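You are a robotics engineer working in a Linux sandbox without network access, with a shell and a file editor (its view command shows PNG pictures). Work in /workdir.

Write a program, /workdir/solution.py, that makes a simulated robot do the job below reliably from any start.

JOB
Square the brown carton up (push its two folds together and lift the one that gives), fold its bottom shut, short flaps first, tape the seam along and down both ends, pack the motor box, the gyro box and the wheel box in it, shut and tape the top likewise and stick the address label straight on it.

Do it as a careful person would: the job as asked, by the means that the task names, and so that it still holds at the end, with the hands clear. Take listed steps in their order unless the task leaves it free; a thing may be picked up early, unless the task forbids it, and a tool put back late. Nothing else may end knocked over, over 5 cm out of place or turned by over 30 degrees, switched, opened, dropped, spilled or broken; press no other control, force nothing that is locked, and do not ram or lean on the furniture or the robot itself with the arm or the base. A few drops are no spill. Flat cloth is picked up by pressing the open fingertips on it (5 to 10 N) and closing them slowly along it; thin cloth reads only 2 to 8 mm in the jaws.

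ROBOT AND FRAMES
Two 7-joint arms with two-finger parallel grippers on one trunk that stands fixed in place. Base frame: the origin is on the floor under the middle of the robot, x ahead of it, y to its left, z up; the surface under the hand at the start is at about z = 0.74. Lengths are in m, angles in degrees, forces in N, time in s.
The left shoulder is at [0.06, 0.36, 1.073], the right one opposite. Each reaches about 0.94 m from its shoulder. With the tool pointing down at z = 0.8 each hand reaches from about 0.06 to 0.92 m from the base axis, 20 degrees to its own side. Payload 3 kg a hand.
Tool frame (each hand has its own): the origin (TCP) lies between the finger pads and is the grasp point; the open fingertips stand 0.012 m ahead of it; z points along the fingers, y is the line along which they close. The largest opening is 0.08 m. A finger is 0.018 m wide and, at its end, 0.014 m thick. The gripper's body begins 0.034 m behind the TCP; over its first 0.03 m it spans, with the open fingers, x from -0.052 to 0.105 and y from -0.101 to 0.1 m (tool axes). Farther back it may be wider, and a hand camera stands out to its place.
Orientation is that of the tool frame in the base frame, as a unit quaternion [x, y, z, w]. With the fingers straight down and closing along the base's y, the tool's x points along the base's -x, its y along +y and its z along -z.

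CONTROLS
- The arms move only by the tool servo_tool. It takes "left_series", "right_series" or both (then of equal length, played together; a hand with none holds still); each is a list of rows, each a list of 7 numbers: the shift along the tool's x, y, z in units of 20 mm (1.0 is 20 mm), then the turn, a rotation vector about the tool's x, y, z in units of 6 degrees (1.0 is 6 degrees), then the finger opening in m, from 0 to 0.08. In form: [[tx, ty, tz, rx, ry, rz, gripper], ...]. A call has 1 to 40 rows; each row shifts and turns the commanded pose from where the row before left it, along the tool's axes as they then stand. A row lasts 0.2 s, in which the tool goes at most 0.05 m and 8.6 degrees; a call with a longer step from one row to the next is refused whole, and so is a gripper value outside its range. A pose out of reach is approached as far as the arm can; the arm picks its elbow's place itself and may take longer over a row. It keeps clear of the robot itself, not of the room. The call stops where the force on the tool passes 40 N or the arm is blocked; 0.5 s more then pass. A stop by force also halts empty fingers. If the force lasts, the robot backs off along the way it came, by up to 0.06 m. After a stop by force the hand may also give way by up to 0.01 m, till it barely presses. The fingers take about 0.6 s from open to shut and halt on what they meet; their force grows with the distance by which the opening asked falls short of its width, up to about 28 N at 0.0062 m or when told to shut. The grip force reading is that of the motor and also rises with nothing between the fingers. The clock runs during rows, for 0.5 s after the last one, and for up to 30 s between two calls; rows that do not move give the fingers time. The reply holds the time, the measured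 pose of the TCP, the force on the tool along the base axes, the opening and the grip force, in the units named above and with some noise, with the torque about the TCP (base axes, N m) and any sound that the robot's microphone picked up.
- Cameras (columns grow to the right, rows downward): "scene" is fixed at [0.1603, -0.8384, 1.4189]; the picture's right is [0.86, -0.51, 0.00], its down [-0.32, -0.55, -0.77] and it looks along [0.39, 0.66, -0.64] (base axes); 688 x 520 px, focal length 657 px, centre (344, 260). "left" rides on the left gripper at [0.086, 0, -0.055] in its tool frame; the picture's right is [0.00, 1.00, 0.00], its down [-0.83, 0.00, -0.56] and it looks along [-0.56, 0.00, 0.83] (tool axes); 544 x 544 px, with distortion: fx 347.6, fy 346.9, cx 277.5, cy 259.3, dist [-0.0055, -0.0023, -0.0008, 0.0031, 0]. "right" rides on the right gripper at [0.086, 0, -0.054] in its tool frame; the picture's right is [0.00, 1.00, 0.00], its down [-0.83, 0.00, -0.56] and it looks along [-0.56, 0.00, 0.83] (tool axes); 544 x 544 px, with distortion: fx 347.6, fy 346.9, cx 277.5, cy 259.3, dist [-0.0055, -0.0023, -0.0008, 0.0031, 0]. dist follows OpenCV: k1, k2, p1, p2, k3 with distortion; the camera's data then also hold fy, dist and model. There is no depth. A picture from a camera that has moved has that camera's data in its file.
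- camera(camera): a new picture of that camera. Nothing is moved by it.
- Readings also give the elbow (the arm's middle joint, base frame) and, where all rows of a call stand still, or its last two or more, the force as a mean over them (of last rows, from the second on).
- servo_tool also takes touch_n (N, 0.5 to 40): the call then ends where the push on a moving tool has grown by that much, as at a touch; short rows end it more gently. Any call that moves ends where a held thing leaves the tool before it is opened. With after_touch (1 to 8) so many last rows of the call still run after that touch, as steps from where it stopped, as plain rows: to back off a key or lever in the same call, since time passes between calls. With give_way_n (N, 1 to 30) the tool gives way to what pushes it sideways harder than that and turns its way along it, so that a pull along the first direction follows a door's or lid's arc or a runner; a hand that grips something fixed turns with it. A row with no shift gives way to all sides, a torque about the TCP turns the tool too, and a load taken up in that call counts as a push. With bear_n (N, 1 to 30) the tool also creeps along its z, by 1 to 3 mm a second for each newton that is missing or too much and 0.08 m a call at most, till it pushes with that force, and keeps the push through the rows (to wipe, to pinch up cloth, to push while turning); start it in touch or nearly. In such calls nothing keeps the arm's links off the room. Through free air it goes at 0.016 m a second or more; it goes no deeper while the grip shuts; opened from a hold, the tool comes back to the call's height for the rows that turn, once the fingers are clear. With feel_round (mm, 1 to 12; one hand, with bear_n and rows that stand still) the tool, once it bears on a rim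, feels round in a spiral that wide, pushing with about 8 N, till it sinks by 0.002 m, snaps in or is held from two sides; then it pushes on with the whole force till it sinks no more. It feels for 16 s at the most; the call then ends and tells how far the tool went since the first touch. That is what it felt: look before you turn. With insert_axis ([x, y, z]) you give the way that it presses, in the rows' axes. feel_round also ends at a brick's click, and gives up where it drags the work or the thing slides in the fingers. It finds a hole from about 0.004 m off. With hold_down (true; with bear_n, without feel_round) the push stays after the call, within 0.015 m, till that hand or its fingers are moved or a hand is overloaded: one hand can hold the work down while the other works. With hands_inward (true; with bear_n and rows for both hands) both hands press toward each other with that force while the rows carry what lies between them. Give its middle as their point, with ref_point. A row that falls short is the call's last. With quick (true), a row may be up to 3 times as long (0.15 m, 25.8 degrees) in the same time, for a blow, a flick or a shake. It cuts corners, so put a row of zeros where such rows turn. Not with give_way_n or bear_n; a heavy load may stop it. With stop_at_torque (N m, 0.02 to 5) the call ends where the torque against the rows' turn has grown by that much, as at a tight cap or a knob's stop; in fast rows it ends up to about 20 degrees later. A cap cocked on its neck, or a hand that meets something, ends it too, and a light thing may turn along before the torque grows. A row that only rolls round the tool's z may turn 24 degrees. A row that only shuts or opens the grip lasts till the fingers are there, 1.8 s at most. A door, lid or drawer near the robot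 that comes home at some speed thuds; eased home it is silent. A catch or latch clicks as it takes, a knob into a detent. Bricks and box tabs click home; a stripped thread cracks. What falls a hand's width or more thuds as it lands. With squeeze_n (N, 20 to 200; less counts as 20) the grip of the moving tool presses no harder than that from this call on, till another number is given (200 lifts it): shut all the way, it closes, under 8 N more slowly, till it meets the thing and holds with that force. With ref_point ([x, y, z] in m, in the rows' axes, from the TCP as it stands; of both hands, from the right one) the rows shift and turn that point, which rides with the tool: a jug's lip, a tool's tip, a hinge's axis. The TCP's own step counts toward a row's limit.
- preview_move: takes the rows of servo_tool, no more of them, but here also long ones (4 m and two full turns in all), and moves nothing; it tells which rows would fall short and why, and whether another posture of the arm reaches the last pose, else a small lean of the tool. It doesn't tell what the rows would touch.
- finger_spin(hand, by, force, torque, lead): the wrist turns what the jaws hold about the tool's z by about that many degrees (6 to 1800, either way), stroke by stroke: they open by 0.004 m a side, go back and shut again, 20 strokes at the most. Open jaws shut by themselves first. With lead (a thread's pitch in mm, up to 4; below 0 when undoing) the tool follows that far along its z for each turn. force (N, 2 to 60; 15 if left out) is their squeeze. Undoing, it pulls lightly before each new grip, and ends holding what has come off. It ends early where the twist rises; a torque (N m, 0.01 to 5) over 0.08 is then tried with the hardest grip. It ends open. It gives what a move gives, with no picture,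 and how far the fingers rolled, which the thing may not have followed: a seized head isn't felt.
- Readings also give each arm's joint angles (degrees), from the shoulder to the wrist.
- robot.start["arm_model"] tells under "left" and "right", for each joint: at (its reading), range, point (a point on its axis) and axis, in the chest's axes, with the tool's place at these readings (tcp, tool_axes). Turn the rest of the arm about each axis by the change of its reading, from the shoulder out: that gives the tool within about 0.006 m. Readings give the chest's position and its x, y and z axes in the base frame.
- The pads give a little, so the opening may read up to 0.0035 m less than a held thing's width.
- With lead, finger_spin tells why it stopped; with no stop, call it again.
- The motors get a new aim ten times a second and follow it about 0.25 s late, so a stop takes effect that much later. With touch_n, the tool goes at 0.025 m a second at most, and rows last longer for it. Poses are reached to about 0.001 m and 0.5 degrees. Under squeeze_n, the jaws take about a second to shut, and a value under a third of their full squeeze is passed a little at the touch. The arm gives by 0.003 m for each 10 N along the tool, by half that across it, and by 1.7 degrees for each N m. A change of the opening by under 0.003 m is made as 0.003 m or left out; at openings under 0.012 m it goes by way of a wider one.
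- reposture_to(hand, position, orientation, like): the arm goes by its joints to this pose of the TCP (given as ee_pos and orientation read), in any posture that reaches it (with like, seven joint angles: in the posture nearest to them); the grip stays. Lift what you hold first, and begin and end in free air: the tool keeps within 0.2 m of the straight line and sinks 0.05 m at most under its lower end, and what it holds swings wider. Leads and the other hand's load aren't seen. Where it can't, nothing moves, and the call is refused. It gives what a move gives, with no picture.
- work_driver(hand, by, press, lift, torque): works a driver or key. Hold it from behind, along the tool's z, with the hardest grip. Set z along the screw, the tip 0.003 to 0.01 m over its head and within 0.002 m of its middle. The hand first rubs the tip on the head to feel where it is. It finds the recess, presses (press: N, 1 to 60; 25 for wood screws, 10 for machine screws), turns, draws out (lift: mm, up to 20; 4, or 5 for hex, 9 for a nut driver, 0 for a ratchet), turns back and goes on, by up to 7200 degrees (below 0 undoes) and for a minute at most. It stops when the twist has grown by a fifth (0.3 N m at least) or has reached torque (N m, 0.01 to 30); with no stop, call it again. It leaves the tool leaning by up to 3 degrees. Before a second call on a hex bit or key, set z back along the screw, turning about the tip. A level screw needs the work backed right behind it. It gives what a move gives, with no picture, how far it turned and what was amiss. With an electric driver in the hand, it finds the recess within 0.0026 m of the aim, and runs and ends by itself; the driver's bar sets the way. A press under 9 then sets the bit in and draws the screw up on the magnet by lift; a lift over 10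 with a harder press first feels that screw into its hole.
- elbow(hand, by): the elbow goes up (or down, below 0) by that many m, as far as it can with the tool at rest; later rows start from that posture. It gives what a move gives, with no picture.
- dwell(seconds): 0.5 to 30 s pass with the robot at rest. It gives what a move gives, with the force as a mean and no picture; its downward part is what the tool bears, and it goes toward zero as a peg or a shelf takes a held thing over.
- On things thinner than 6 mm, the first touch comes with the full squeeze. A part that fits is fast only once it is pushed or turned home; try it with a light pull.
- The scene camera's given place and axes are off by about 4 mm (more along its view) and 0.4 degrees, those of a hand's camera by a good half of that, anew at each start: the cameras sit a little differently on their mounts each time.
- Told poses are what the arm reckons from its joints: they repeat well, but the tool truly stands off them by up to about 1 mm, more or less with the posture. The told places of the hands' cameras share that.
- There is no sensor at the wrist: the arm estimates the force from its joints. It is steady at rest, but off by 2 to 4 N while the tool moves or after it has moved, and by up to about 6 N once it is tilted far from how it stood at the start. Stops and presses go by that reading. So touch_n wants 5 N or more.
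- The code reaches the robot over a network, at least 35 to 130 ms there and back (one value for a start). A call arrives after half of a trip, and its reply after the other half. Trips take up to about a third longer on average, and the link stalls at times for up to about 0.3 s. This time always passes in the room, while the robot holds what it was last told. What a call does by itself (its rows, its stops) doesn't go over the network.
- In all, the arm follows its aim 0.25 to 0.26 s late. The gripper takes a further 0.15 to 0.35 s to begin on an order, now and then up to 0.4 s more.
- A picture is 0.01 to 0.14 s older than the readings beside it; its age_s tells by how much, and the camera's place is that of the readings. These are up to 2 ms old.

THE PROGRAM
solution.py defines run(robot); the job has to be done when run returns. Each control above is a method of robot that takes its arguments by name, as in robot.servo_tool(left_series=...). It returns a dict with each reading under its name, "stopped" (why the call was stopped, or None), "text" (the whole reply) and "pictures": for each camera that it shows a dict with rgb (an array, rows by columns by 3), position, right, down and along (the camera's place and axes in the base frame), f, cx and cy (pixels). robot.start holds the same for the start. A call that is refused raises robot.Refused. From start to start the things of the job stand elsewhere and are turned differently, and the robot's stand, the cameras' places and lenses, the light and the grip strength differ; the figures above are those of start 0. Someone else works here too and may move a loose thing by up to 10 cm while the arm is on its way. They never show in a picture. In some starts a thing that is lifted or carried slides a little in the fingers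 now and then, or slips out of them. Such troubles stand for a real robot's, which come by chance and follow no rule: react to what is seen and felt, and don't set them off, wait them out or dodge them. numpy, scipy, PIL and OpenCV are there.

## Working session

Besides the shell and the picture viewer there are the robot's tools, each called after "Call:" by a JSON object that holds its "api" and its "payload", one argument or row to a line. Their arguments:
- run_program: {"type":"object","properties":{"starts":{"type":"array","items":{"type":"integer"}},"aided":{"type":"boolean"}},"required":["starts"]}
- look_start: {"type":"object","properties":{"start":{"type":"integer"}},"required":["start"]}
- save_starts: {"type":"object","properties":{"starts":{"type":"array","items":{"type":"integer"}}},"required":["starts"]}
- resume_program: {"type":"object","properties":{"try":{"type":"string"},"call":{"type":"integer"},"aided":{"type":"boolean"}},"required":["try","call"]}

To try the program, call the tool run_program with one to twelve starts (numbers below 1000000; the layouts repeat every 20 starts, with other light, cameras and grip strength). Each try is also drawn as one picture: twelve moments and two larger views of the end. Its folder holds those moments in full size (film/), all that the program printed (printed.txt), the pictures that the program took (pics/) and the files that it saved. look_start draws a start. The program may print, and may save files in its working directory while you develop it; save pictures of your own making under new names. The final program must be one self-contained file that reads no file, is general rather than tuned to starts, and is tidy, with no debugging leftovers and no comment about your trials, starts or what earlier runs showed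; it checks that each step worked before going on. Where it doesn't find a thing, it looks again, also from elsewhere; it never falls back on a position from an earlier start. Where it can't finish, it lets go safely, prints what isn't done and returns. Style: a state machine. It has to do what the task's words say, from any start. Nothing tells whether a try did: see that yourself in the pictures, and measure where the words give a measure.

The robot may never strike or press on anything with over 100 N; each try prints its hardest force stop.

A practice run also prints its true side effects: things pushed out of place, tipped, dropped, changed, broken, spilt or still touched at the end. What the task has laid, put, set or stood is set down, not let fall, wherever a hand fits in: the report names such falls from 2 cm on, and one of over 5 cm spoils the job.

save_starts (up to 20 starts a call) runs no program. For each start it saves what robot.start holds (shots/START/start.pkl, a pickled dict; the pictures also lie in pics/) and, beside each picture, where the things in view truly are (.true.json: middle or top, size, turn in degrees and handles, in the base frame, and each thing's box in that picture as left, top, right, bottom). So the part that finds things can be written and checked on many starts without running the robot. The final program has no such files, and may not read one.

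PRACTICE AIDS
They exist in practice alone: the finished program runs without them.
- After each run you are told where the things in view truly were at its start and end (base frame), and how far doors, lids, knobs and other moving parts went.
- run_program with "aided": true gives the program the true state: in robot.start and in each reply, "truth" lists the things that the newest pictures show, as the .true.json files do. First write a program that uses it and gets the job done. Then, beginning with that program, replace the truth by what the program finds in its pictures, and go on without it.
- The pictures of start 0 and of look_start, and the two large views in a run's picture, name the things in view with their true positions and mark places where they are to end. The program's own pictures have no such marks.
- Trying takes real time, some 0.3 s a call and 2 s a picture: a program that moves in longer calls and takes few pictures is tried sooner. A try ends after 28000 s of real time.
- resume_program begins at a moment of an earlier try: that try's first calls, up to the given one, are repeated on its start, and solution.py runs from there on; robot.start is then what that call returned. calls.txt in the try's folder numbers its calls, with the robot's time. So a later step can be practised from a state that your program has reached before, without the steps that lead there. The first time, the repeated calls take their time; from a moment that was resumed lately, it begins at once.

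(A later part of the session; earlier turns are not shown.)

```bash
cd /workdir && sed -n 1101,1600p solution.py
```

```text
    def model(*values):
        return [(colour, 1, [(view.hand @ slip(*values))(body)])]

    guesses = [(pitch, slide, *[0] * len(ways[1:])) for pitch in range(-40, 41, 5) for slide in (0, -0.008, 0.008)]
    values, quality = fit([view], model, guesses, [3] + [0.003] * len(ways))
    expect(quality > 0.15, "thing in the hand", Unseen)
    return slip(*values)


def find_gun_grip(view):
    """The hand's pose in the frame of the gun, by the well-lit part of the handle."""
    view.hide(view.hand(corners((-0.06, -0.04, -0.012), (0.022, 0.04, -0.012))))
    grip = GUN_GRIP @ Pose(ORIGIN, find_slip(view, "red", GUN_GRIP.inverse()(HANDLE), [Y]).R.T)
    return grip if grip.angle_to(GUN_GRIP) > 1.5 else GUN_GRIP


def tape_shows(views, face, xs):
    """Whether, at each of those x, the middle of a face differs in colour from its two sides in one of the views."""
    strips = [np.linspace(y - 0.009, y + 0.009, 9) for y in (-0.046, 0, 0.046)]
    points = face(plane(xs, np.concatenate(strips)))
    contrasts = []
    for view in views:
        tones = np.array([view.sample(image, points) for image in (view.red, view.yellow / 2)])
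        contrasts.append(np.hypot(*np.median(tones.reshape(2, -1, 3, 9), 3) @ vec(-0.5, 1, -0.5)))
    return (np.array(contrasts) > 0.022).any(0).all()


def is_taped(views, carton):
    """Whether tape runs along the lid and down both ends; the first view faces the far end, the other the near one."""
    ends = [carton @ Pose(outward * (LENGTH + BOARD) + LID * Z, axes(outward, -Z)) for outward in (X, -X)]
    return (tape_shows(views, carton.shifted(LID * Z), np.linspace(-0.085, 0.085, 9))
            and all(tape_shows([view], end, (0.014, 0.022, 0.03)) for view, end in zip(views, ends)))

# ---------------------------------------------------------------- where there is room

def frame_points(low, high, step):
    """Points along the edges of a box."""
    lines = [np.linspace(a, b, math.ceil((b - a) / step) + 1) for a, b in zip(low, high)]
    points = np.stack(np.meshgrid(*lines), -1).reshape(-1, 3)
    return points[(np.isclose(points, low) | np.isclose(points, high)).sum(1) >= 2]


def hand_points(opening):
    return np.vstack([frame_points(low, high, max(0.016, 0.45 * np.subtract(high, low).min()))
                      for low, high in hand_parts(opening)])


def swept(frame, beats, opening):
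    """The outlines of the hands at all those beats."""
    return np.vstack([(frame @ pose)(hand_points(opening)) for beat in beats for pose in beat.values()])


def underside(*clouds):
    """The lowest of those points in each small square of the table."""
    points = np.vstack(clouds)
    points = points[np.argsort(points[:, 2])]
    return points[np.unique(np.round(points[:, :2] / 0.008), axis=0, return_index=True)[1]]


def footprint(half_x, half_y):
    """Points on the table, closely along a rectangle's rim and more sparsely within."""
    inner = np.meshgrid(span(-half_x, half_x, 0.025), span(-half_y, half_y, 0.025), [TABLE])
    return np.vstack([frame_points((-half_x, -half_y, TABLE), (half_x, half_y, TABLE), 0.01),
                      np.stack(inner, -1).reshape(-1, 3)])


def grid(xs, ys):
    """Shifts on the table, a centimetre apart, within those two ranges."""
    return np.stack(np.meshgrid(*(np.arange(low, high + 0.005, 0.01) for low, high in (xs, ys)), [0]), -1).reshape(-1, 3)


def level(pose):
    return place(*pose.p[:2], 0, pose.yaw)


def between(stops):
    """Poses close together on the way through those stops."""
    return [a.blend(b, share) for a, b in zip(stops, stops[1:])
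            for share in span(0, 1, 1 / max(np.linalg.norm(b.p - a.p) / 0.012, a.angle_to(b) / 4, 1))]


class Block(NamedTuple):
    """An upright prism on the table: a rectangle about the pose, widened by a radius."""
    pose: Pose
    half: tuple
    top: float
    radius: float = 0.0

    def clearance(self, points, shifts=ORIGIN[None]):
        """How near those points come, for each of the shifts."""
        points = points[points[:, 2] < TABLE + self.top + ENOUGH]
        offsets = (points[:, :2] - self.pose.p[:2]) @ self.pose.R[:2, :2]
        x, y = (np.abs(offsets[:, i] + shifts[:, :2] @ self.pose.R[:2, i:i + 1]) - self.half[i] for i in (0, 1))
        aside = np.hypot(np.maximum(x, 0), np.maximum(y, 0)) + np.minimum(np.maximum(x, y), 0) - self.radius
        above = points[:, 2] - TABLE - self.top
        distance = np.hypot(np.maximum(aside, 0), np.maximum(above, 0)) + np.minimum(np.maximum(aside, above), 0)
        return distance.min(1, initial=ENOUGH)

    def outline(self):
        return level(self.pose)(corners((*np.negative(self.half), TABLE), (*self.half, TABLE + self.top)))


class Plan(NamedTuple):
    way: list
    points: np.ndarray  # all that moves there, in the base frame
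    score: float


class Slide(NamedTuple):
    """How to slide a thing along the table under the fingertips."""
    merit: float
    way: list
    touch: Pose  # the hand's pose in the thing's frame
    opening: float


ENOUGH, SCANT = 0.02, 0.006  # clearances: more than the one is no better, less than the other is a risk
SHIFT_COST = 0.009  # the clearance that it is worth to leave a box where it lies


def worth(clearance):
    return clearance + 3 * np.minimum(clearance - SCANT, 0)


class Room:
    """What stands on the table, as last seen, and the choice of places for the work."""

    def __init__(self, front, left, leaflet, gun, feeder, boxes):
        self.front, self.left, self.leaflet = front, left, leaflet
        self.gun, self.feeder, self.boxes = gun, feeder, boxes
        self.right = gun.p[1] - 0.07
        self.sizes = dict(BOXES)  # as the boxes lie
        self.gun_away = False

    def box_shape(self, name):
        return box_shape(name, self.sizes[name])

    def box_blocks(self, but=None):
        return [Block(box, self.sizes[name][:2] / 2, self.sizes[name][2]) for name, box in self.boxes.items() if name != but]

    def clearance(self, points, shifts=ORIGIN[None], also=()):
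        """How near those points come to anything but the boxes, for each of the shifts."""
        blocks = [Block(self.feeder, (0.059, 0.06), 0.077), Block(self.feeder @ place(-0.06, 0, 0), (0.023, 0.03), 0.079),
                  Block(place(0.6, self.right - 0.5, 0), (0.5, 0.5), 0.06), *also]
        if not self.gun_away:
            blocks += [Block(self.gun @ place(*ROLL), (0, 0), 0.058, ROLL_RADIUS),
                       Block(self.gun @ place(-0.035, 0, 0), (0.066, 0.012), 0.043),
                       Block(self.gun @ place(0.11, -0.02, 0), (0.097, 0.026), 0.058)]
        facing = self.leaflet.R @ vec(-cos(LEAFLET_LEAN), 0, sin(LEAFLET_LEAN))
        ahead = ((points[points[:, 2] < LEAFLET_TOP + ENOUGH] - self.leaflet.p) @ facing).min(initial=1) + shifts @ facing
        return np.min([ahead] + [block.clearance(points, shifts) for block in blocks], 0)

    def on_table(self, points, shifts):
        """How far those points stay from the table's edges, for each of the shifts."""
        return np.minimum(points[:, 0].min() + shifts[:, 0] - self.front, self.left - points[:, 1].max() - shifts[:, 1])

    def judge(self, points, shifts, least, tidying):
        """The worth of the clearance; while tidying, a box in the way counts as the cost of shifting it."""
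        least, cost = np.minimum(least, self.clearance(points, shifts)), 0
        for block in self.box_blocks():
            clear = block.clearance(points, shifts)
            shifted = tidying & (clear < SCANT)
            least, cost = np.where(shifted, least, np.minimum(least, clear)), cost + SHIFT_COST * shifted
        return worth(least) - cost

    def places(self, body, feet, shifts, yaws, dislike, tidying, count=1):
        """The best places for a body that stands on those feet."""
        found = []
        for yaw in yaws:
            turn = twist(Z, yaw)
            score = self.judge(turn(body), shifts, self.on_table(turn(feet), shifts), tidying) - dislike(shifts, yaw)
            found += [(score[i], turn.shifted(shifts[i])) for i in np.argsort(-score)[:max(1, count // 4)]]
        found.sort(key=lambda entry: -entry[0])
        return [Plan([pose], pose(body), score) for score, pose in found[:count]]

    def place_to_square(self, flat, tidying=False):
        """The way of the flat carton to where both hands can get at its folds."""
        flat, sheet = level(flat), footprint(FLAT_LENGTH, FLAT_WIDTH)
        body = underside(sheet, swept(place(0, 0, TABLE), [beside_both_folds(), *backing_off(0.014)[:2]], 0.04))
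        feet = np.vstack([footprint(FLAT_LENGTH - 0.01, 0.05), footprint(FLAT_LENGTH + 0.025, 0.03)])

        def dislike(shifts, yaw):
            x, y = shifts.T[:2]
            cramped = (np.maximum(0.44 + 0.002 * max(-95 - yaw, 0) - x, 0) + np.maximum(x - 0.6, 0)
                       + np.maximum(np.abs(y + 0.21) - 0.11, 0))
            effort = np.linalg.norm(shifts - flat.p, axis=1) + 0.002 * abs(wrap(yaw - flat.yaw))
            return 0.04 * effort + 0.3 * cramped + 4e-5 * max(abs(yaw - TIP_YAW) - 7, 0)

        here, = self.places(body, feet, flat.p[None], [flat.yaw], dislike, tidying)
        plans = [Plan([], here.points, here.score + 0.002)] if -124 < flat.yaw < -36 else []
        lies_free = self.judge(flat(sheet), ORIGIN[None], SCANT, False)[0]
        for plan in self.places(body, feet, grid((0.42, 0.6), (-0.32, -0.1)), range(-122, -36, 5), dislike, tidying, 40):
            goal = plan.way[0]
            for way in ([goal], [Pose(goal.p, flat.R), goal], [Pose(flat.p, goal.R), goal]):
                trail = np.vstack([pose(sheet) for pose in between([flat, *way])])
                squeeze = self.judge(trail, ORIGIN[None], SCANT, False)[0] - lies_free
                plans.append(Plan(way, underside(plan.points, trail), plan.score + min(squeeze, 0) / 2 - 1e-4 * len(way)))
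        return max(plans, key=lambda plan: plan.score)

    def place_to_tip(self, tube, tidying=False):
        """Where the tube is taken from the sides: as it lies, if that will do."""
        tube, sheet = level(tube), footprint(0.1, FLAT_WIDTH)
        body = underside(sheet, swept(place(0, 0, ON_SIDE), [tube_clamp(0), tube_clamp(0.018)], CLAMP_OPENING))
        dislike = lambda shifts, yaw: awkward_tip(shifts, yaw) + 0.02 * np.linalg.norm(shifts - tube.p, axis=1)
        feet = sheet * vec(1, 0.5, 1)
        best, = self.places(body, feet, grid((0.45, 0.58), (-0.3, -0.06)), TIP_YAWS, dislike, tidying)
        here, = self.places(body, feet, tube.p[None], [tube.yaw], dislike, tidying)
        return here if here.score > best.score - 0.008 else best

    def place_to_stand(self, tidying=False):
        """Where the tube is stood on its top flaps and can be turned round."""
        body = underside(footprint(0.11, 0.08), circle(0.125) + TABLE * Z,
                         swept(place(0, 0, ON_FLAPS) @ twist(X, -90), [tube_clamp(0), tube_clamp(0.018)], CLAMP_OPENING))
        dislike = lambda shifts, yaw: awkward_tip(shifts, yaw) + 0.02 * np.linalg.norm(shifts - WORK_MIDDLE, axis=1)
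        return self.places(body, circle(0.115), grid((0.45, 0.58), (-0.31, -0.06)), TIP_YAWS, dislike, tidying)[0]

    def bench(self, end, tidying=False):
        """Where the carton stands while that end is shut and taped."""
        carton = place(0, 0, ON_FLAPS if end == "bottom" else ON_BOTTOM)
        gun = np.vstack([ROLL + circle(ROLL_RADIUS) + side * 0.029 * Z for side in (-1, 1)] + [ROLLER + circle(0.012)])
        gun = np.vstack([gun, GUN_GRIP(hand_points(0.022))])
        clouds = [footprint(0.1, 0.072), (carton @ gun_at(LENGTH + 0.028, LID - TAIL, FAR_LEAN))(gun)]
        if end == "bottom":
            clouds += [circle(0.125) + TABLE * Z,
                       swept(carton @ twist(Y, 180), [side_clamp(-45, 0), side_clamp(-45, 0.02)], 0.06)]
        else:
            beats = [side_clamp(30, 0), side_clamp(30, 0.02), on_long_flaps(-75), in_long_flaps(-85)]
            clouds += [swept(carton, beats, 0.06)]
        hand_work = [Block(self.gun, (0.04, 0.102), 0.0)]
        if end == "top":
            hand_work.append(Block(self.feeder @ place(-0.155, -0.015, 0), (0.095, 0.045), 0.0))

        def dislike(shifts, yaw):
            x, y = (shifts - WORK_MIDDLE).T[:2]
            spare = yaw - handy_yaw(shifts)
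            askew = 0.0008 * np.maximum(np.abs(spare) - 2, 0) + 0.004 * np.maximum(-spare - (3 if end == "bottom" else 8), 0)
            near_end, handle_end, far_stack = (np.hypot(*(shifts + turned(Z, yaw) @ (ahead * X) - SHOULDER[hand]).T[:2])
                                               for hand, ahead in ((RIGHT, -LENGTH), (RIGHT, -0.34), (LEFT, 0.029)))
            cramped = (np.maximum(0.35 - near_end, 0) + 0.3 * np.maximum(-0.045 - x, 0)
                       + (1 if end == "bottom" else 0.2) * np.maximum(0.163 - handle_end, 0))
            arms_crossed = np.maximum(0.67 * x - 0.77 * y + 0.0036 * yaw - 0.175, 0)
            stretched = np.maximum(far_stack - 0.775, 0)
            in_the_way = sum(ENOUGH - block.clearance(twist(Z, yaw)(clouds[0]), shifts) for block in hand_work)
            return askew + cramped + arms_crossed + 2 * stretched * (end == "top") + in_the_way + 0.03 * np.hypot(x, y)

        shifts = grid((0.45, 0.58), (-0.31, -0.05))
        return self.places(underside(*clouds), footprint(0.11, 0.08), shifts, range(-6, 28, 3), dislike, tidying)[0]

    def grasps(self, name, box, carton, shifts=ORIGIN[None]):
        """Both ways round to take that box, each with the hand's clearance for each of the shifts."""
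        size, found = self.sizes[name], []
        for frame in (box, box @ twist(Z, 180)):
            hand = place(*frame.p[:2], TABLE + size[2] / 2, frame.yaw) @ box_grip(size)
            clear = self.clearance(underside(hand(hand_points(size[1] + GRASP_SLACK))), shifts,
                                   self.box_blocks(name) + [open_carton(carton)])
            found.append((hand, clear - strain(LEFT, hand.shifted(shifts.mean(0)))))
        return found

    def grasp(self, name, carton):
        hand, clear = max(self.grasps(name, self.boxes[name], carton), key=lambda grasp: grasp[1][0])
        return hand, clear[0]

    def box_in_the_way(self, flat):
        """Of the boxes that would hinder the work or cannot be taken, the first that has a good way out, and that slide."""
        square = self.place_to_square(flat, True)
        later = [self.place_to_tip([flat, *square.way][-1] @ TUBE_ON_FLAT, True), self.place_to_stand(True),
                 self.bench("bottom", True), self.bench("top", True)]
        needed, carton = np.vstack([plan.points for plan in later]), later[-1].way[0]
        sheet = level(flat)(footprint(FLAT_LENGTH, FLAT_WIDTH))
        hindering = [name for name, block in zip(self.boxes, self.box_blocks())
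                     if min(block.clearance(needed)[0], self.grasp(name, carton)[1] + 0.002) < SCANT
                     or block.clearance(square.points)[0] < min(SCANT, block.clearance(sheet)[0] - 0.002)]
        keep_clear, obstacle = underside(needed, square.points), Block(flat, (FLAT_LENGTH, FLAT_WIDTH), 0.011)
        slides = [(name, slide) for name in hindering if (slide := self.shift_of(name, carton, keep_clear, obstacle))]
        return max(slides, key=lambda entry: min(entry[1].merit, ENOUGH), default=None)

    def box_hemmed_in(self, name, carton):
        """How to shift that box, if it cannot be taken where it lies."""
        if self.grasp(name, carton)[1] < SCANT / 2:
            return self.shift_of(name, carton, level(carton)(footprint(0.1, 0.072)), open_carton(carton))
        return None

    def shift_of(self, name, carton, keep_clear, obstacle):
        """The way to slide a box to where it is out of the way and can be taken, with the touch and opening for it."""
        size, box = self.sizes[name], level(self.boxes[name])
        body, blocks = footprint(*size[:2] / 2), self.box_blocks(name) + [obstacle]
        shifts = grid((box.p[0] - 0.16, box.p[0] + 0.16), (box.p[1] - 0.08, box.p[1] + 0.16))

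        def clearance(turn):
            return np.min([self.clearance(turn(body), shifts, blocks), self.on_table(turn(body), shifts),
                           Block(turn, size[:2] / 2, size[2]).clearance(keep_clear, -shifts),
                           np.maximum(*(clear for _, clear in self.grasps(name, turn, carton, shifts)))], 0)

        return self.best_slide(LEFT, box, body, size, blocks, shifts, clearance)

    def gun_hemmed_in(self, rest, gun, carton):
        """How to drag the fallen gun, if it cannot be taken as it is. Dragged sideways, a standing gun tips over."""
        gun, take = level(gun), at_handle_end(rest).shifted(TABLE * Z)
        body, hand = underside(GUN_RESTS[rest](GUN_OUTLINE) + TABLE * Z), underside(take(hand_points(GUN_OPENING)))
        blocks, width = self.box_blocks() + [shut_carton(carton)], 0.09 if rest in LYING else 0.04
        shifts = np.vstack([gun.p, grid((gun.p[0] - 0.2, gun.p[0] + 0.12), (gun.p[1] - 0.2, gun.p[1] + 0.12))[::3]])

        def promise(turn, shifts):
            if rest not in LYING:
                return np.abs(gun.inverse()(shifts)[:, 1]) - 0.08
            hands = [turn.shifted(shift) @ take for shift in shifts]
            awkward = [strain(RIGHT, pose) + apart(pose, within_reach(RIGHT, pose)) for pose in hands]
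            return self.clearance(turn(hand), shifts, blocks) - awkward

        def clearance(turn):
            follows_turn = ENOUGH + np.linalg.norm(shifts - gun.p, axis=1) - turn.angle_to(gun) / 300
            return np.min([self.clearance(turn(body), shifts, blocks), self.on_table(circle(0.04), shifts),
                           promise(turn, shifts), follows_turn], 0)

        if promise(twist(Z, gun.yaw), shifts[:1])[0] < SCANT / 2:
            top = vec(width, width, GUN_RESTS[rest](ROLL_RIMS)[:, 2].max())
            return self.best_slide(RIGHT, gun, body, top, blocks, shifts, clearance)
        return None

    def best_slide(self, hand, start, body, top, blocks, shifts, clearance):
        """The way to slide a body to where the clearance for its turn is good, with the touch on its top and the opening."""
        touches = [(touch, opening, underside(touch(hand_points(opening)))) for touch, opening in touches_on(top)]
        goals, options = [], []
        for by in range(-90, 91, 15):
            turn = twist(Z, start.yaw + by)
            score = worth(clearance(turn)) - 0.06 * np.linalg.norm(shifts - start.p, axis=1) - 5e-5 * abs(by)
            goals += [(score[i], turn.shifted(shifts[i])) for i in np.argsort(-score)[:6]]
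        lies_free = min(self.clearance(start(body), also=blocks)[0], SCANT)
        for score, goal in goals:
            way = [start, *between([start, goal])]
            trail = self.clearance(np.vstack([pose(body) for pose in way]), also=blocks)[0] - lies_free
            for touch, opening, outline in touches:
                clear = self.clearance(np.vstack([pose(outline) for pose in way[::3] + way[-1:]]), also=blocks)[0]
                if clear > SCANT / 2:
                    clear -= max(strain(hand, pose @ touch) for pose in (start, goal))
                    merit = score + 10 * min(trail, 0) + worth(min(clear, 0.01)) + 0.04 * opening - 0.01 * touch.R[2, 2]
                    options.append(Slide(merit, [start, goal], touch, opening))
        return max(options, key=lambda option: option.merit, default=None)


GUN_OUTLINE = np.vstack([ROLL_RIMS, frame_points(HANDLE[0], HANDLE[-1], 0.015),
                         frame_points((0.13, -0.044, -0.028), (0.203, -0.02, 0.028), 0.015)])
WORK_MIDDLE = vec(0.52, -0.17, 0)
TIP_YAW = -92  # of the tube when it is tipped
TIP_YAWS = TIP_YAW - 6, TIP_YAW, TIP_YAW + 6
TUBE_ON_FLAT = place(-0.03, 0, ON_SIDE - TABLE)


def handy_yaw(points):
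    """The yaw of a seam there from which on the right arm has room for the gun at its near end."""
    x, y = (points - WORK_MIDDLE).T[:2]
    return 16 - 115 * x + 55 * y - 180 * y ** 2


def awkward_tip(shifts, yaw):
    """How much the wrists are cramped when they tip the tube there."""
    x, y = shifts.T[:2]
    outside = np.maximum(0.47 - x, 0) + np.maximum(x - 0.58, 0) + np.maximum(np.abs(y + 0.17) - 0.12, 0)
    return 0.4 * outside + 0.0015 * np.maximum(np.abs(yaw - TIP_YAW - 35 * (y + 0.19)) - 6, 0)


def strain(hand, pose):
    """A cost, as a loss of clearance, for a wrist far from the middle of its range."""
    angle = abs(wrist_angle(hand, pose)[0] - WRIST_MIDDLE)
    return 1e-5 * angle + 0.002 * max(angle - 135, 0)


def open_carton(carton):
    return Block(carton, (0.102, 0.128), 0.16)


def shut_carton(carton):
    return Block(carton, (0.102, 0.075), carton.p[2] + LID + 0.003 - TABLE)

# ---------------------------------------------------------------- the job

def station(x, z, lean, lever=0.0):
    return vec(x, z, lean, lever)


class Roller:
    """Leads the tape gun's roller over the carton and learns from its touch where it truly is.

    A station tells where the roller is, how the gun leans, and by what angle the hand is turned on beyond that.
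    That levers the handle in the jaws, which is the only way to press hard enough on an end wall.
    """

    def __init__(self, arms, carton, grip, start):
        self.arms, self.carton, self.grip, self.station = arms, carton, grip, station(*start)
        self.skew = np.clip(handy_yaw(carton.p) - carton.yaw, 0, 12)
        self.slid = 0.0  # how much farther the gun sticks out of the hand than it should
        self.gap = arms.gap(RIGHT)
        self.lever = np.interp(arms.reading[RIGHT + "_finger_force"], (20, 29), (17, 6))

    def go(self, *stops):
        stops = [station(*stop) for stop in stops]
        way = [self.carton @ gun_at(x, z, lean, self.skew) @ self.grip.shifted(-self.slid * X) @ twist(Z, lever)
               for x, z, lean, lever in close_stations(self.station, *stops)]
        self.station = stops[-1]
        self.arms.persist({RIGHT: way + way[-1:]}, tries=2)

    def give(self):
        """How far the roller stays behind its aim, in the carton's axes."""
        roller = self.grip.inverse()(ROLLER)
        return (self.arms.pose(RIGHT)(roller) - self.arms.aim[RIGHT](roller)) @ self.carton.R

    def bear(self, give):
        """Presses the roller on the lid till the arm and the jaws together give by that much."""
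        for _ in range(7):
            levered = (self.arms.gap(RIGHT) - self.gap) / FINGER_WIDTH
            excess = self.give()[2] + levered * abs((gun_at(*self.station[:3]) @ self.grip).p[0] - self.station[0]) - give
            if abs(excess) < 0.001:
                return
            self.slid += np.clip(excess, -0.0055, 0.012) / cos(self.station[2])
            self.go(self.station + station(-0.0015, 0, 0))
        raise Trouble("the roller did not find the lid")

    def roll_on_wall(self, x, start, stop, lean):
        """Rolls from start to stop on an end wall, ever harder till the tape is heard to unwind."""
        for _ in range(3):
            self.go((x, start, lean, np.sign(x) * (self.lever - 4)))
            self.arms.heard = ""
            self.go((x, stop, lean, np.sign(x) * self.lever))
            if "rip" in self.arms.heard:
                return
            self.lever += 4
        raise Trouble("the tape did not stick")

    def climb(self, goal):
        """Leads the roller over the far edge to that x: upward while it is held back, else onward."""
        for _ in range(14):
            if self.give()[0] > 0.003:
                self.slid += 0.003
                self.go(self.station)
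            elif self.station[0] > goal:
                self.go(self.station - station(0.004, 0, 0))
            else:
                return
        raise Trouble("the roller did not get over the edge")

    def cut(self):
        """Tips the gun forward till its blade is heard to part the tape."""
        x, z, lean, lever = self.station
        self.arms.heard = ""
        for by in range(8, 29, 4):
            self.go((x, z - 0.0004 * (by + 2), lean + by, lever - by / 8))
            if "snap" in self.arms.heard:
                return
        raise Trouble("the tape was not cut")

    def leave(self):
        """Takes the gun off the carton, up and to the right."""
        x, z, lean, _ = self.station
        clear = x + math.copysign(0.022, x) * (z < LID)
        self.go((clear, z, lean), (clear, LID + 0.05, 0.6 * lean), (np.clip(x, -LENGTH, LENGTH), LID + 0.08, 0))
        self.arms.shift([RIGHT], vec(-x, -0.15, 0))


STEPS = ("square the carton up", "fold the bottom shut", "tape the bottom", *(f"pack the {name}" for name in BOXES),
         "fold the top shut", "tape the top", "stick the label on")
MOST_TROUBLES = 5  # in one state at one stage of the job


class Job:
    """The state machine. A state looks, checks the step before it, does its own and returns the next state.

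    After trouble the job goes on with self.fallback, which is the same state unless that has named another.
    """

    def __init__(self, robot):
        self.arms = Arms(robot)
        self.mount_errors = dict.fromkeys(HANDS, ORIGIN)
        self.whites = dict.fromkeys(HANDS)
        self.room = self.flat = self.tube = self.shear = self.carton = self.flaps = self.bench = self.fallback = None
        self.floor = 0.0  # how much higher the left hand has found the table
        self.end = "bottom"
        self.stacks = {-1: 0.0, 1: 0.0}  # of boxes at the carton's near and far ends
        self.done = set()
        self.visits, self.troubles = Counter(), Counter()
        self.visit = 0

    def run(self):
        state = self.survey
        while state:
            state = self.step(state)
        self.let_go()
        undone = [step for step in STEPS if step not in self.done]
        if self.room and self.room.gun_away:
            undone.append("put the tape gun back")
        print("Not done: " + ", ".join(undone) + "." if undone else "The job is done.")

    def step(self, state):
        stage = state.__name__, self.end, sum(step.startswith("pack") for step in self.done)
        self.visits[stage] += 1
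        self.visit, self.fallback = self.visits[stage], state
        try:
            return state()
        except (Trouble, ValueError) as trouble:
            print(f"{state.__name__}: {trouble}")
            self.troubles[stage] += 1
```

```bash
cd /workdir && sed -n 1601,1930p solution.py
```

```text
            return self.fallback if self.troubles[stage] < MOST_TROUBLES else None

    def let_go(self):
        """Sets down what a hand still holds and takes the hands away."""
        with suppress(Trouble):
            self.arms.set_down(HANDS)
        with suppress(Trouble):
            self.arms.park()

    # -- looking

    def picture(self, hand):
        arms = self.arms
        arms.dwell(0.5)
        view = View(arms.robot.camera(camera=hand)["pictures"][hand], arms.pose(hand), arms.gap(hand), self.whites[hand])
        self.whites[hand] = view.white
        return view.correct(self.mount_errors[hand])

    def look(self, viewpoints):
        self.arms.set_down(viewpoints)
        self.arms.travel({hand: within_reach(hand, pose) for hand, pose in viewpoints.items()}, opening=0.08)
        return [self.picture(hand) for hand in viewpoints]

    def overview(self):
        """Views of the whole table, by the hands in turn, and from elsewhere at each visit."""
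        aside = (0, 0.05, -0.05)[(self.visit - 1) % 3]
        return [view for x, elevation in ((0.45, 84), (0.66, 78))
                for view in self.look({hand: viewpoint(vec(x, y + aside, TABLE), 180, elevation, 0.5)
                                       for hand, y in ((LEFT, 0.06), (RIGHT, -0.34))})]

    def search(self, name, shapes, ys):
        """The key of the shape in which a thing has come to rest beside the carton, and its pose."""
        room = self.room

        def of_table(views):
            self.arms.park()
            return [view.without_floor(room.front, room.left) for view in views]

        def likeliest(views, xs, ys):
            carton = map(self.carton, carton_shape(self.carton.p[2] - TABLE, 0, self.flaps.values()))
            for part in [*carton, *(block.outline() for block in room.box_blocks(name))]:
                for view in views:
                    view.hide(part)
            return find_likeliest(views, shapes, xs, ys)

        views = of_table(self.overview())
        self.carton, self.flaps = find_carton(views, self.carton, self.flaps)
        x, y, _ = likeliest(views, (room.front, room.leaflet.p[0] + 0.05), ys)[1].p
        views = [view for attempt in range(3) for view in self.look({LEFT if y > -0.15 else RIGHT: above((x, y), attempt)})]
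        return likeliest(of_table(views), (x - 0.1, x + 0.1), (y - 0.1, y + 0.1))

    def seek(self, viewpoints, finder):
        """What the finder sees from the first of a few viewpoints that shows it."""
        for attempt in range(2):
            with suppress(Unseen):
                return finder(self.look(viewpoints(attempt)))
        return finder(self.look(viewpoints(2)))

    def see(self, hand, shape, last_seen):
        return self.seek(lambda attempt: {hand: above(last_seen(shape.mark), attempt)},
                         lambda views: find_near(views, shape, last_seen))

    def see_flat(self):
        self.flat = self.seek(lambda attempt: {RIGHT: above(self.flat.p + 0.03 * X, attempt)}, find_flat)
        return self.flat

    def see_tube(self):
        guess = self.tube
        self.tube, self.shear = self.seek(lambda attempt: around(guess, attempt), lambda views: find_tube(views, guess))
        return self.tube

    def see_carton(self):
        for _ in range(2):
            guess = self.carton
            self.carton, self.flaps = self.seek(lambda attempt: around(guess, attempt),
                                                lambda views: find_carton(views, guess, self.flaps))
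            if apart(guess, self.carton) < 0.04:
                break
        return self.carton

    def check(self, condition, trouble, fallback):
        if not condition:
            self.fallback = fallback
            raise Trouble(trouble)

    # -- moving

    def work(self, frame, beats, **options):
        return self.arms.move(at(frame, beats), **options)

    def reach(self, frame, beat, **options):
        self.arms.travel({hand: frame @ pose for hand, pose in beat.items()}, **options)

    def carry(self, frames, beat, **options):
        """Moves a frame through those poses while the hands keep their places in it."""
        self.arms.move({hand: [frame @ pose for frame in frames] for hand, pose in beat.items()}, **options)

    def check_clamp(self):
        expect(self.arms.squeeze() > 0.002, "the carton is not between the hands", Lost)

    def slide(self, hand, way, touch):
        """From just above, presses the fingertips on a thing and draws it along; touch is the hand's pose in its frame."""
        self.carry([way[0].shifted(0.003 * Z)], {hand: touch}, step=0.012)
        self.carry([way[0].shifted(-0.004 * Z)], {hand: touch}, step=0.003)
        self.arms.persist({hand: [frame.shifted(-0.004 * Z) @ touch for frame in between(way)]}, step=0.009)
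        self.arms.shift([hand], 0.04 * Z, step=0.015)

    def shift_box(self, name, slide):
        _, way, touch, opening = slide
        self.arms.travel({LEFT: (way[0] @ touch).shifted(0.05 * Z)}, opening=opening)
        find_again([self.picture(LEFT)], self.room.box_shape(name), self.room.boxes[name])
        self.slide(LEFT, way, touch)
        self.room.boxes[name] = self.see(LEFT, self.room.box_shape(name), way[-1])

    # -- states: making ready

    def survey(self):
        views = self.overview()
        for hand, own in zip(HANDS, (views[0::2], views[1::2])):
            error = find_mount_error(own)
            self.mount_errors[hand] = self.mount_errors[hand] + error
            for view in own:
                view.correct(error)
        front, left = find_table(views)
        self.flat = find_flat(views)
        self.room = Room(front, left, find_leaflet(views, front), find(views, GUN, WORK_X, (-0.7, -0.2)),
                         find(views, FEEDER, WORK_X, (-0.25, 0.35)),
                         {name: find(views, box_shape(name, size), WORK_X, (-0.3, 0.35)) for name, size in BOXES.items()})
        self.arms.park()
        return self.make_room

    def make_room(self):
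        self.fallback = self.survey
        shift = self.visit <= 6 and self.room.box_in_the_way(self.flat)
        if not shift:
            self.arms.park([LEFT])
            return self.place_flat
        self.shift_box(*shift)
        return self.make_room

    def place_flat(self):
        self.fallback = self.survey
        flat = self.see_flat()
        way = [level(flat), *self.room.place_to_square(flat).way]
        if apart(flat, way[-1]) < 0.004 and flat.angle_to(way[-1]) < 2 or self.visit > 6:
            return self.square_up
        touch = Pose(vec(0, 0, TABLE + 0.023), turned(Z, -way[0].blend(way[-1], 0.5).yaw) @ DOWN)
        self.arms.travel({RIGHT: (way[0] @ touch).shifted(0.05 * Z)}, opening=0.08)
        find_again([self.picture(RIGHT)], FLAT, flat, 0.025)
        last = way[-1].p - way[-2].p
        beyond = place(*(way[-1].p + last * 0.003 / max(np.linalg.norm(last), 0.003)),
                       way[-1].yaw + np.clip(wrap(way[-1].yaw - way[0].yaw), -3, 3))
        self.slide(RIGHT, way + [beyond], touch)
        self.flat = way[-1].shifted(TABLE * Z)
        return self.place_flat

    # -- states: squaring the carton and standing it up

    def square_up(self):
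        flat = self.flat
        self.fallback = self.survey
        self.reach(flat.shifted(0.05 * Z), beside_both_folds(), opening=0.04)
        find_again([self.picture(hand) for hand in HANDS], FLAT, flat)
        self.work(flat.shifted(0.008 * Z), [beside_both_folds()], step=0.02)
        self.work(flat, [beside_both_folds()], step=0.003)
        self.work(flat, [{LEFT: backstop(-0.007)}], step=0.0015, touch_n=6)
        self.floor = (flat.inverse() @ self.arms.aim[LEFT]).p[2] - backstop().p[2] + 0.0003
        return self.open_up(flat, FLAT_ANGLE)

    def square_again(self):
        """Takes the folds up again at the angle at which the walls have stayed."""
        angle, self.fallback = 90 - self.shear, self.place_tube
        flat = level(self.tube) @ place(WIDTH * (1 - cos(angle)) - riding(angle)[0], 0, TABLE)
        self.arms.park()
        self.reach(flat.shifted(0.14 * Z), beside_both_folds(angle), opening=0.04)
        self.work(flat, [beside_both_folds(angle)], step=0.012)
        self.work(flat, [beside_both_folds(angle, 0.006)], step=0.004)
        return self.open_up(flat, angle)

    def open_up(self, flat, start):
        """Pushes the folds together, lifts the right one and leans the tube past square, since it springs back."""
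        arms = self.arms
        self.tube, self.fallback = flat @ TUBE_ON_FLAT, self.place_tube
        try:
            self.work(flat, [at_both_folds(start, self.floor)], step=0.004)
            for first, last, step in ((FLAT_ANGLE, 48, 2), (48, 58, 1), (58, 68, 1), (68, 98, 2)):
                if last > start:
                    beats = [at_both_folds(angle, self.floor) for angle in span(max(first, start), last, step)]
                    arms.persist(at(flat, beats), tries=4)
            self.work(flat, backing_off(self.floor + 0.014), step=0.03)
            self.work(flat, [{LEFT: on_top_wall(99, rise)[LEFT]} for rise in (0.02, 0.001)], step=0.006)
            self.work(flat, [on_top_wall(angle) for angle in span(99, OVERBEND, 2)])
            arms.dwell(10)
            self.work(flat, [on_top_wall(angle, 0.008 * ramp(angle, 125, 95)) for angle in span(OVERBEND, 95, 4)])
        finally:
            away = {hand: [arms.aim[hand].shifted(flat.R @ vec(-0.035 * SIDE[hand], 0, 0.025))] for hand in HANDS}
            arms.move(away, step=0.006)
        return self.place_tube

    def place_tube(self):
        self.fallback = self.turn_to_bench if self.carton else self.survey
        tube = self.see_tube()
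        self.check(self.shear < 11, "the carton is not square", self.square_again)
        self.done.add("square the carton up")
        self.fallback = self.place_tube
        goal = self.room.place_to_tip(tube).way[0].shifted(ON_SIDE * Z)
        if apart(tube, goal) < 0.004 and tube.angle_to(goal) < 2 or self.visit > 2:
            return self.stand_up
        self.arms.park()
        self.reach(tube, tube_hold(0.025, 0.06), opening=HOLD_OPENING)
        with self.arms.undone_on_trouble():
            self.work(tube, [tube_hold(0.015)], step=0.02)
            self.work(tube, [tube_hold(-0.004)], step=0.004)
            self.check_clamp()
            self.carry(between([tube, tube.shifted(0.09 * Z), goal.shifted(0.09 * Z)]), tube_hold(-0.004))
            self.check_clamp()
            self.work(goal, [tube_hold(-0.004, 0.012)], step=0.012)
            self.work(goal, [tube_hold(-0.004)], step=0.004)
        self.tube = goal
        self.work(goal, [tube_hold(0.015)], step=0.006)
        self.work(goal, [tube_hold(0.025, 0.06)])
        return self.place_tube

    def stand_up(self):
        tube, goal = self.tube, self.room.place_to_stand().way[0].shifted(ON_FLAPS * Z)
        lifted, stood = tube.shifted(0.12 * Z), goal @ twist(X, -90)
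        self.carton, self.flaps, self.fallback = goal @ twist(Z, 180), dict.fromkeys(FLAPS, 0), self.place_tube
        self.arms.park()
        self.reach(tube.shifted(0.1 * Z), tube_clamp(0.03), opening=CLAMP_OPENING)
        with self.arms.undone_on_trouble():
            self.work(tube, [tube_clamp(0.018)], step=0.025)
            self.work(tube, [tube_clamp(-0.004)], step=0.004)
            self.work(lifted, [tube_clamp(-0.004)], step=0.012)
            self.check_clamp()
            self.carry([lifted.blend(goal.shifted(0.08 * Z), share) @ twist(X, -90 * share) for share in span(0, 1, 1 / 18)],
                       tube_clamp(-0.004))
            self.check_clamp()
            self.work(stood.shifted(0.015 * Z), [tube_clamp(-0.004)], step=0.015)
            self.work(stood, [tube_clamp(-0.004)], step=0.005)
        self.fallback = self.turn_to_bench
        self.work(stood, [tube_clamp(0.018)], step=0.006)
        self.work(stood.shifted(0.15 * Z), [tube_clamp(0.05)])
        self.arms.park()
        return self.turn_to_bench

    def turn_to_bench(self):
        arms, carton = self.arms, self.see_carton()
        bench = self.bench = self.bench or self.room.bench("bottom").way[0].shifted(ON_FLAPS * Z)
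        if apart(carton, bench) < 0.012 and carton.angle_to(bench) < 5 or self.visit > 4:
            return self.fold_short_flaps
        arms.travel({LEFT: PARK[LEFT], RIGHT: carton @ flap_pinch(0.06)}, opening=0.04)
        with arms.undone_on_trouble():
            self.work(carton, [{RIGHT: flap_pinch()}], step=0.02)
            arms.grip(RIGHT, 0)
            self.carry([carton, *between([carton, bench])], {RIGHT: flap_pinch(0.012)})
            self.work(bench, [{RIGHT: flap_pinch()}], step=0.004)
        self.carton = bench
        arms.grip(RIGHT, 0.025)
        self.work(bench, [{RIGHT: flap_pinch(0.07)}])
        return self.turn_to_bench

    # -- states: shutting an end

    def folded(self, *flaps):
        return all(self.flaps[flap] > 25 for flap in flaps)

    def fold_short_flaps(self):
        arms = self.arms
        carton = self.see_carton() if self.end == "top" or self.visit > 1 else self.carton
        arc, way = [(0.005, 0.047), (0.021, 0.036)], [(0.03, 0.023), (0.03, -0.007)]
        if self.end == "bottom":
            way += [(0.026, -0.022), (0.02, -0.03), (0.014, -0.034)]
        arms.park()
        high = carton @ on_short_flaps(-0.018, 0.17 + 0.02 * self.visit)[RIGHT]
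        arms.reposture(RIGHT, within_reach(RIGHT, high), ELBOW_OUT)
        self.reach(carton, on_short_flaps(-0.018, 0.1), opening=SHORT_OPENING, height=0)
        with arms.undone_on_trouble():
            self.work(carton, [on_short_flaps(-0.018, 0.052)], step=0.02)
            self.work(carton, [on_short_flaps(*stop) for stop in arc + way], step=0.005)
        arms.dwell(6)
        self.work(carton, [on_short_flaps(*stop) for stop in way[::-1]], step=0.008)
        self.work(carton, [on_short_flaps(0.03, 0.055), on_short_flaps(-0.01, 0.1)])
        arms.travel({LEFT: PARK[LEFT]}, height=0)
        self.flaps.update(far=60, near=60)
        return self.fold_long_flaps

    def fold_long_flaps(self):
        arms, carton = self.arms, self.see_carton()
        self.check(self.folded("far", "near"), "a short flap stayed up", self.fold_short_flaps)
        first = max(min(self.flaps["left"], self.flaps["right"], 0) - 14, -85)
        over, beside = on_long_flaps(first, 0.08, 0.018), on_long_flaps(first, 0, 0.018 * ramp(first, -40, -70))
        sweep = [on_long_flaps(angle) for angle in span(first - 1, 55, 5)]
        arms.park()
        if self.end == "bottom":
            self.reach(carton, over, opening=0.06)
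            self.work(carton, [beside], step=0.02)
            self.work(carton, sweep)
        else:
            self.reach(carton, {LEFT: on_both_short_flaps(0.09), RIGHT: over[RIGHT]}, opening=0.08)
            self.work(carton, [{LEFT: on_both_short_flaps(-0.004), RIGHT: beside[RIGHT]}], step=0.008)
            self.work(carton, [{RIGHT: beat[RIGHT]} for beat in sweep])
            way = on_both_short_flaps(0.08).shifted(0.07 * Y), over[LEFT], beside[LEFT]
            self.work(carton, [{LEFT: pose} for pose in way], step=0.015)
            self.work(carton, [{LEFT: beat[LEFT]} for beat in sweep])
        self.flaps.update(left=50, right=50)
        self.work(carton, [on_long_flaps(angle) for angle in span(55, 92, 5)])
        arms.dwell(4)
        self.work(carton, [on_long_flaps(angle) for angle in span(92, 30, 10)] + [on_long_flaps(25, 0.08)])
        return self.hold_shut

    # -- states: taping an end

    def hold_shut(self):
        """Holds the long flaps down with the left hand, and looks where that has left the carton."""
        self.flaps.update(left=50, right=50)
        arms, carton = self.arms, self.see_carton()
        self.check(self.folded("left", "right"), "a long flap stayed up", self.fold_long_flaps)
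        arms.park()
        self.reach(carton, {LEFT: across_seam(0.08), RIGHT: across_far_end(0.08)}, opening=0.06)
        self.work(carton, [{RIGHT: across_far_end(-0.004)}], step=0.007)
        self.work(carton, [{LEFT: across_seam(-0.012)}], step=0.007)
        view, = self.look({RIGHT: from_the_right(carton)})
        for part in hand_parts(arms.gap(LEFT)):
            view.hide(arms.pose(LEFT)(corners(*part)))
        seen, flaps = find_carton([view], carton, dict.fromkeys(FLAPS, 90))
        self.carton = seen if apart(carton, seen) > 0.009 or carton.angle_to(seen) > 4 else carton.blend(seen, 0.3)
        expect(min(flaps.values()) > 70, "the flaps are not held shut")
        self.done.add(f"fold the {self.end} shut")
        return self.take_gun
```

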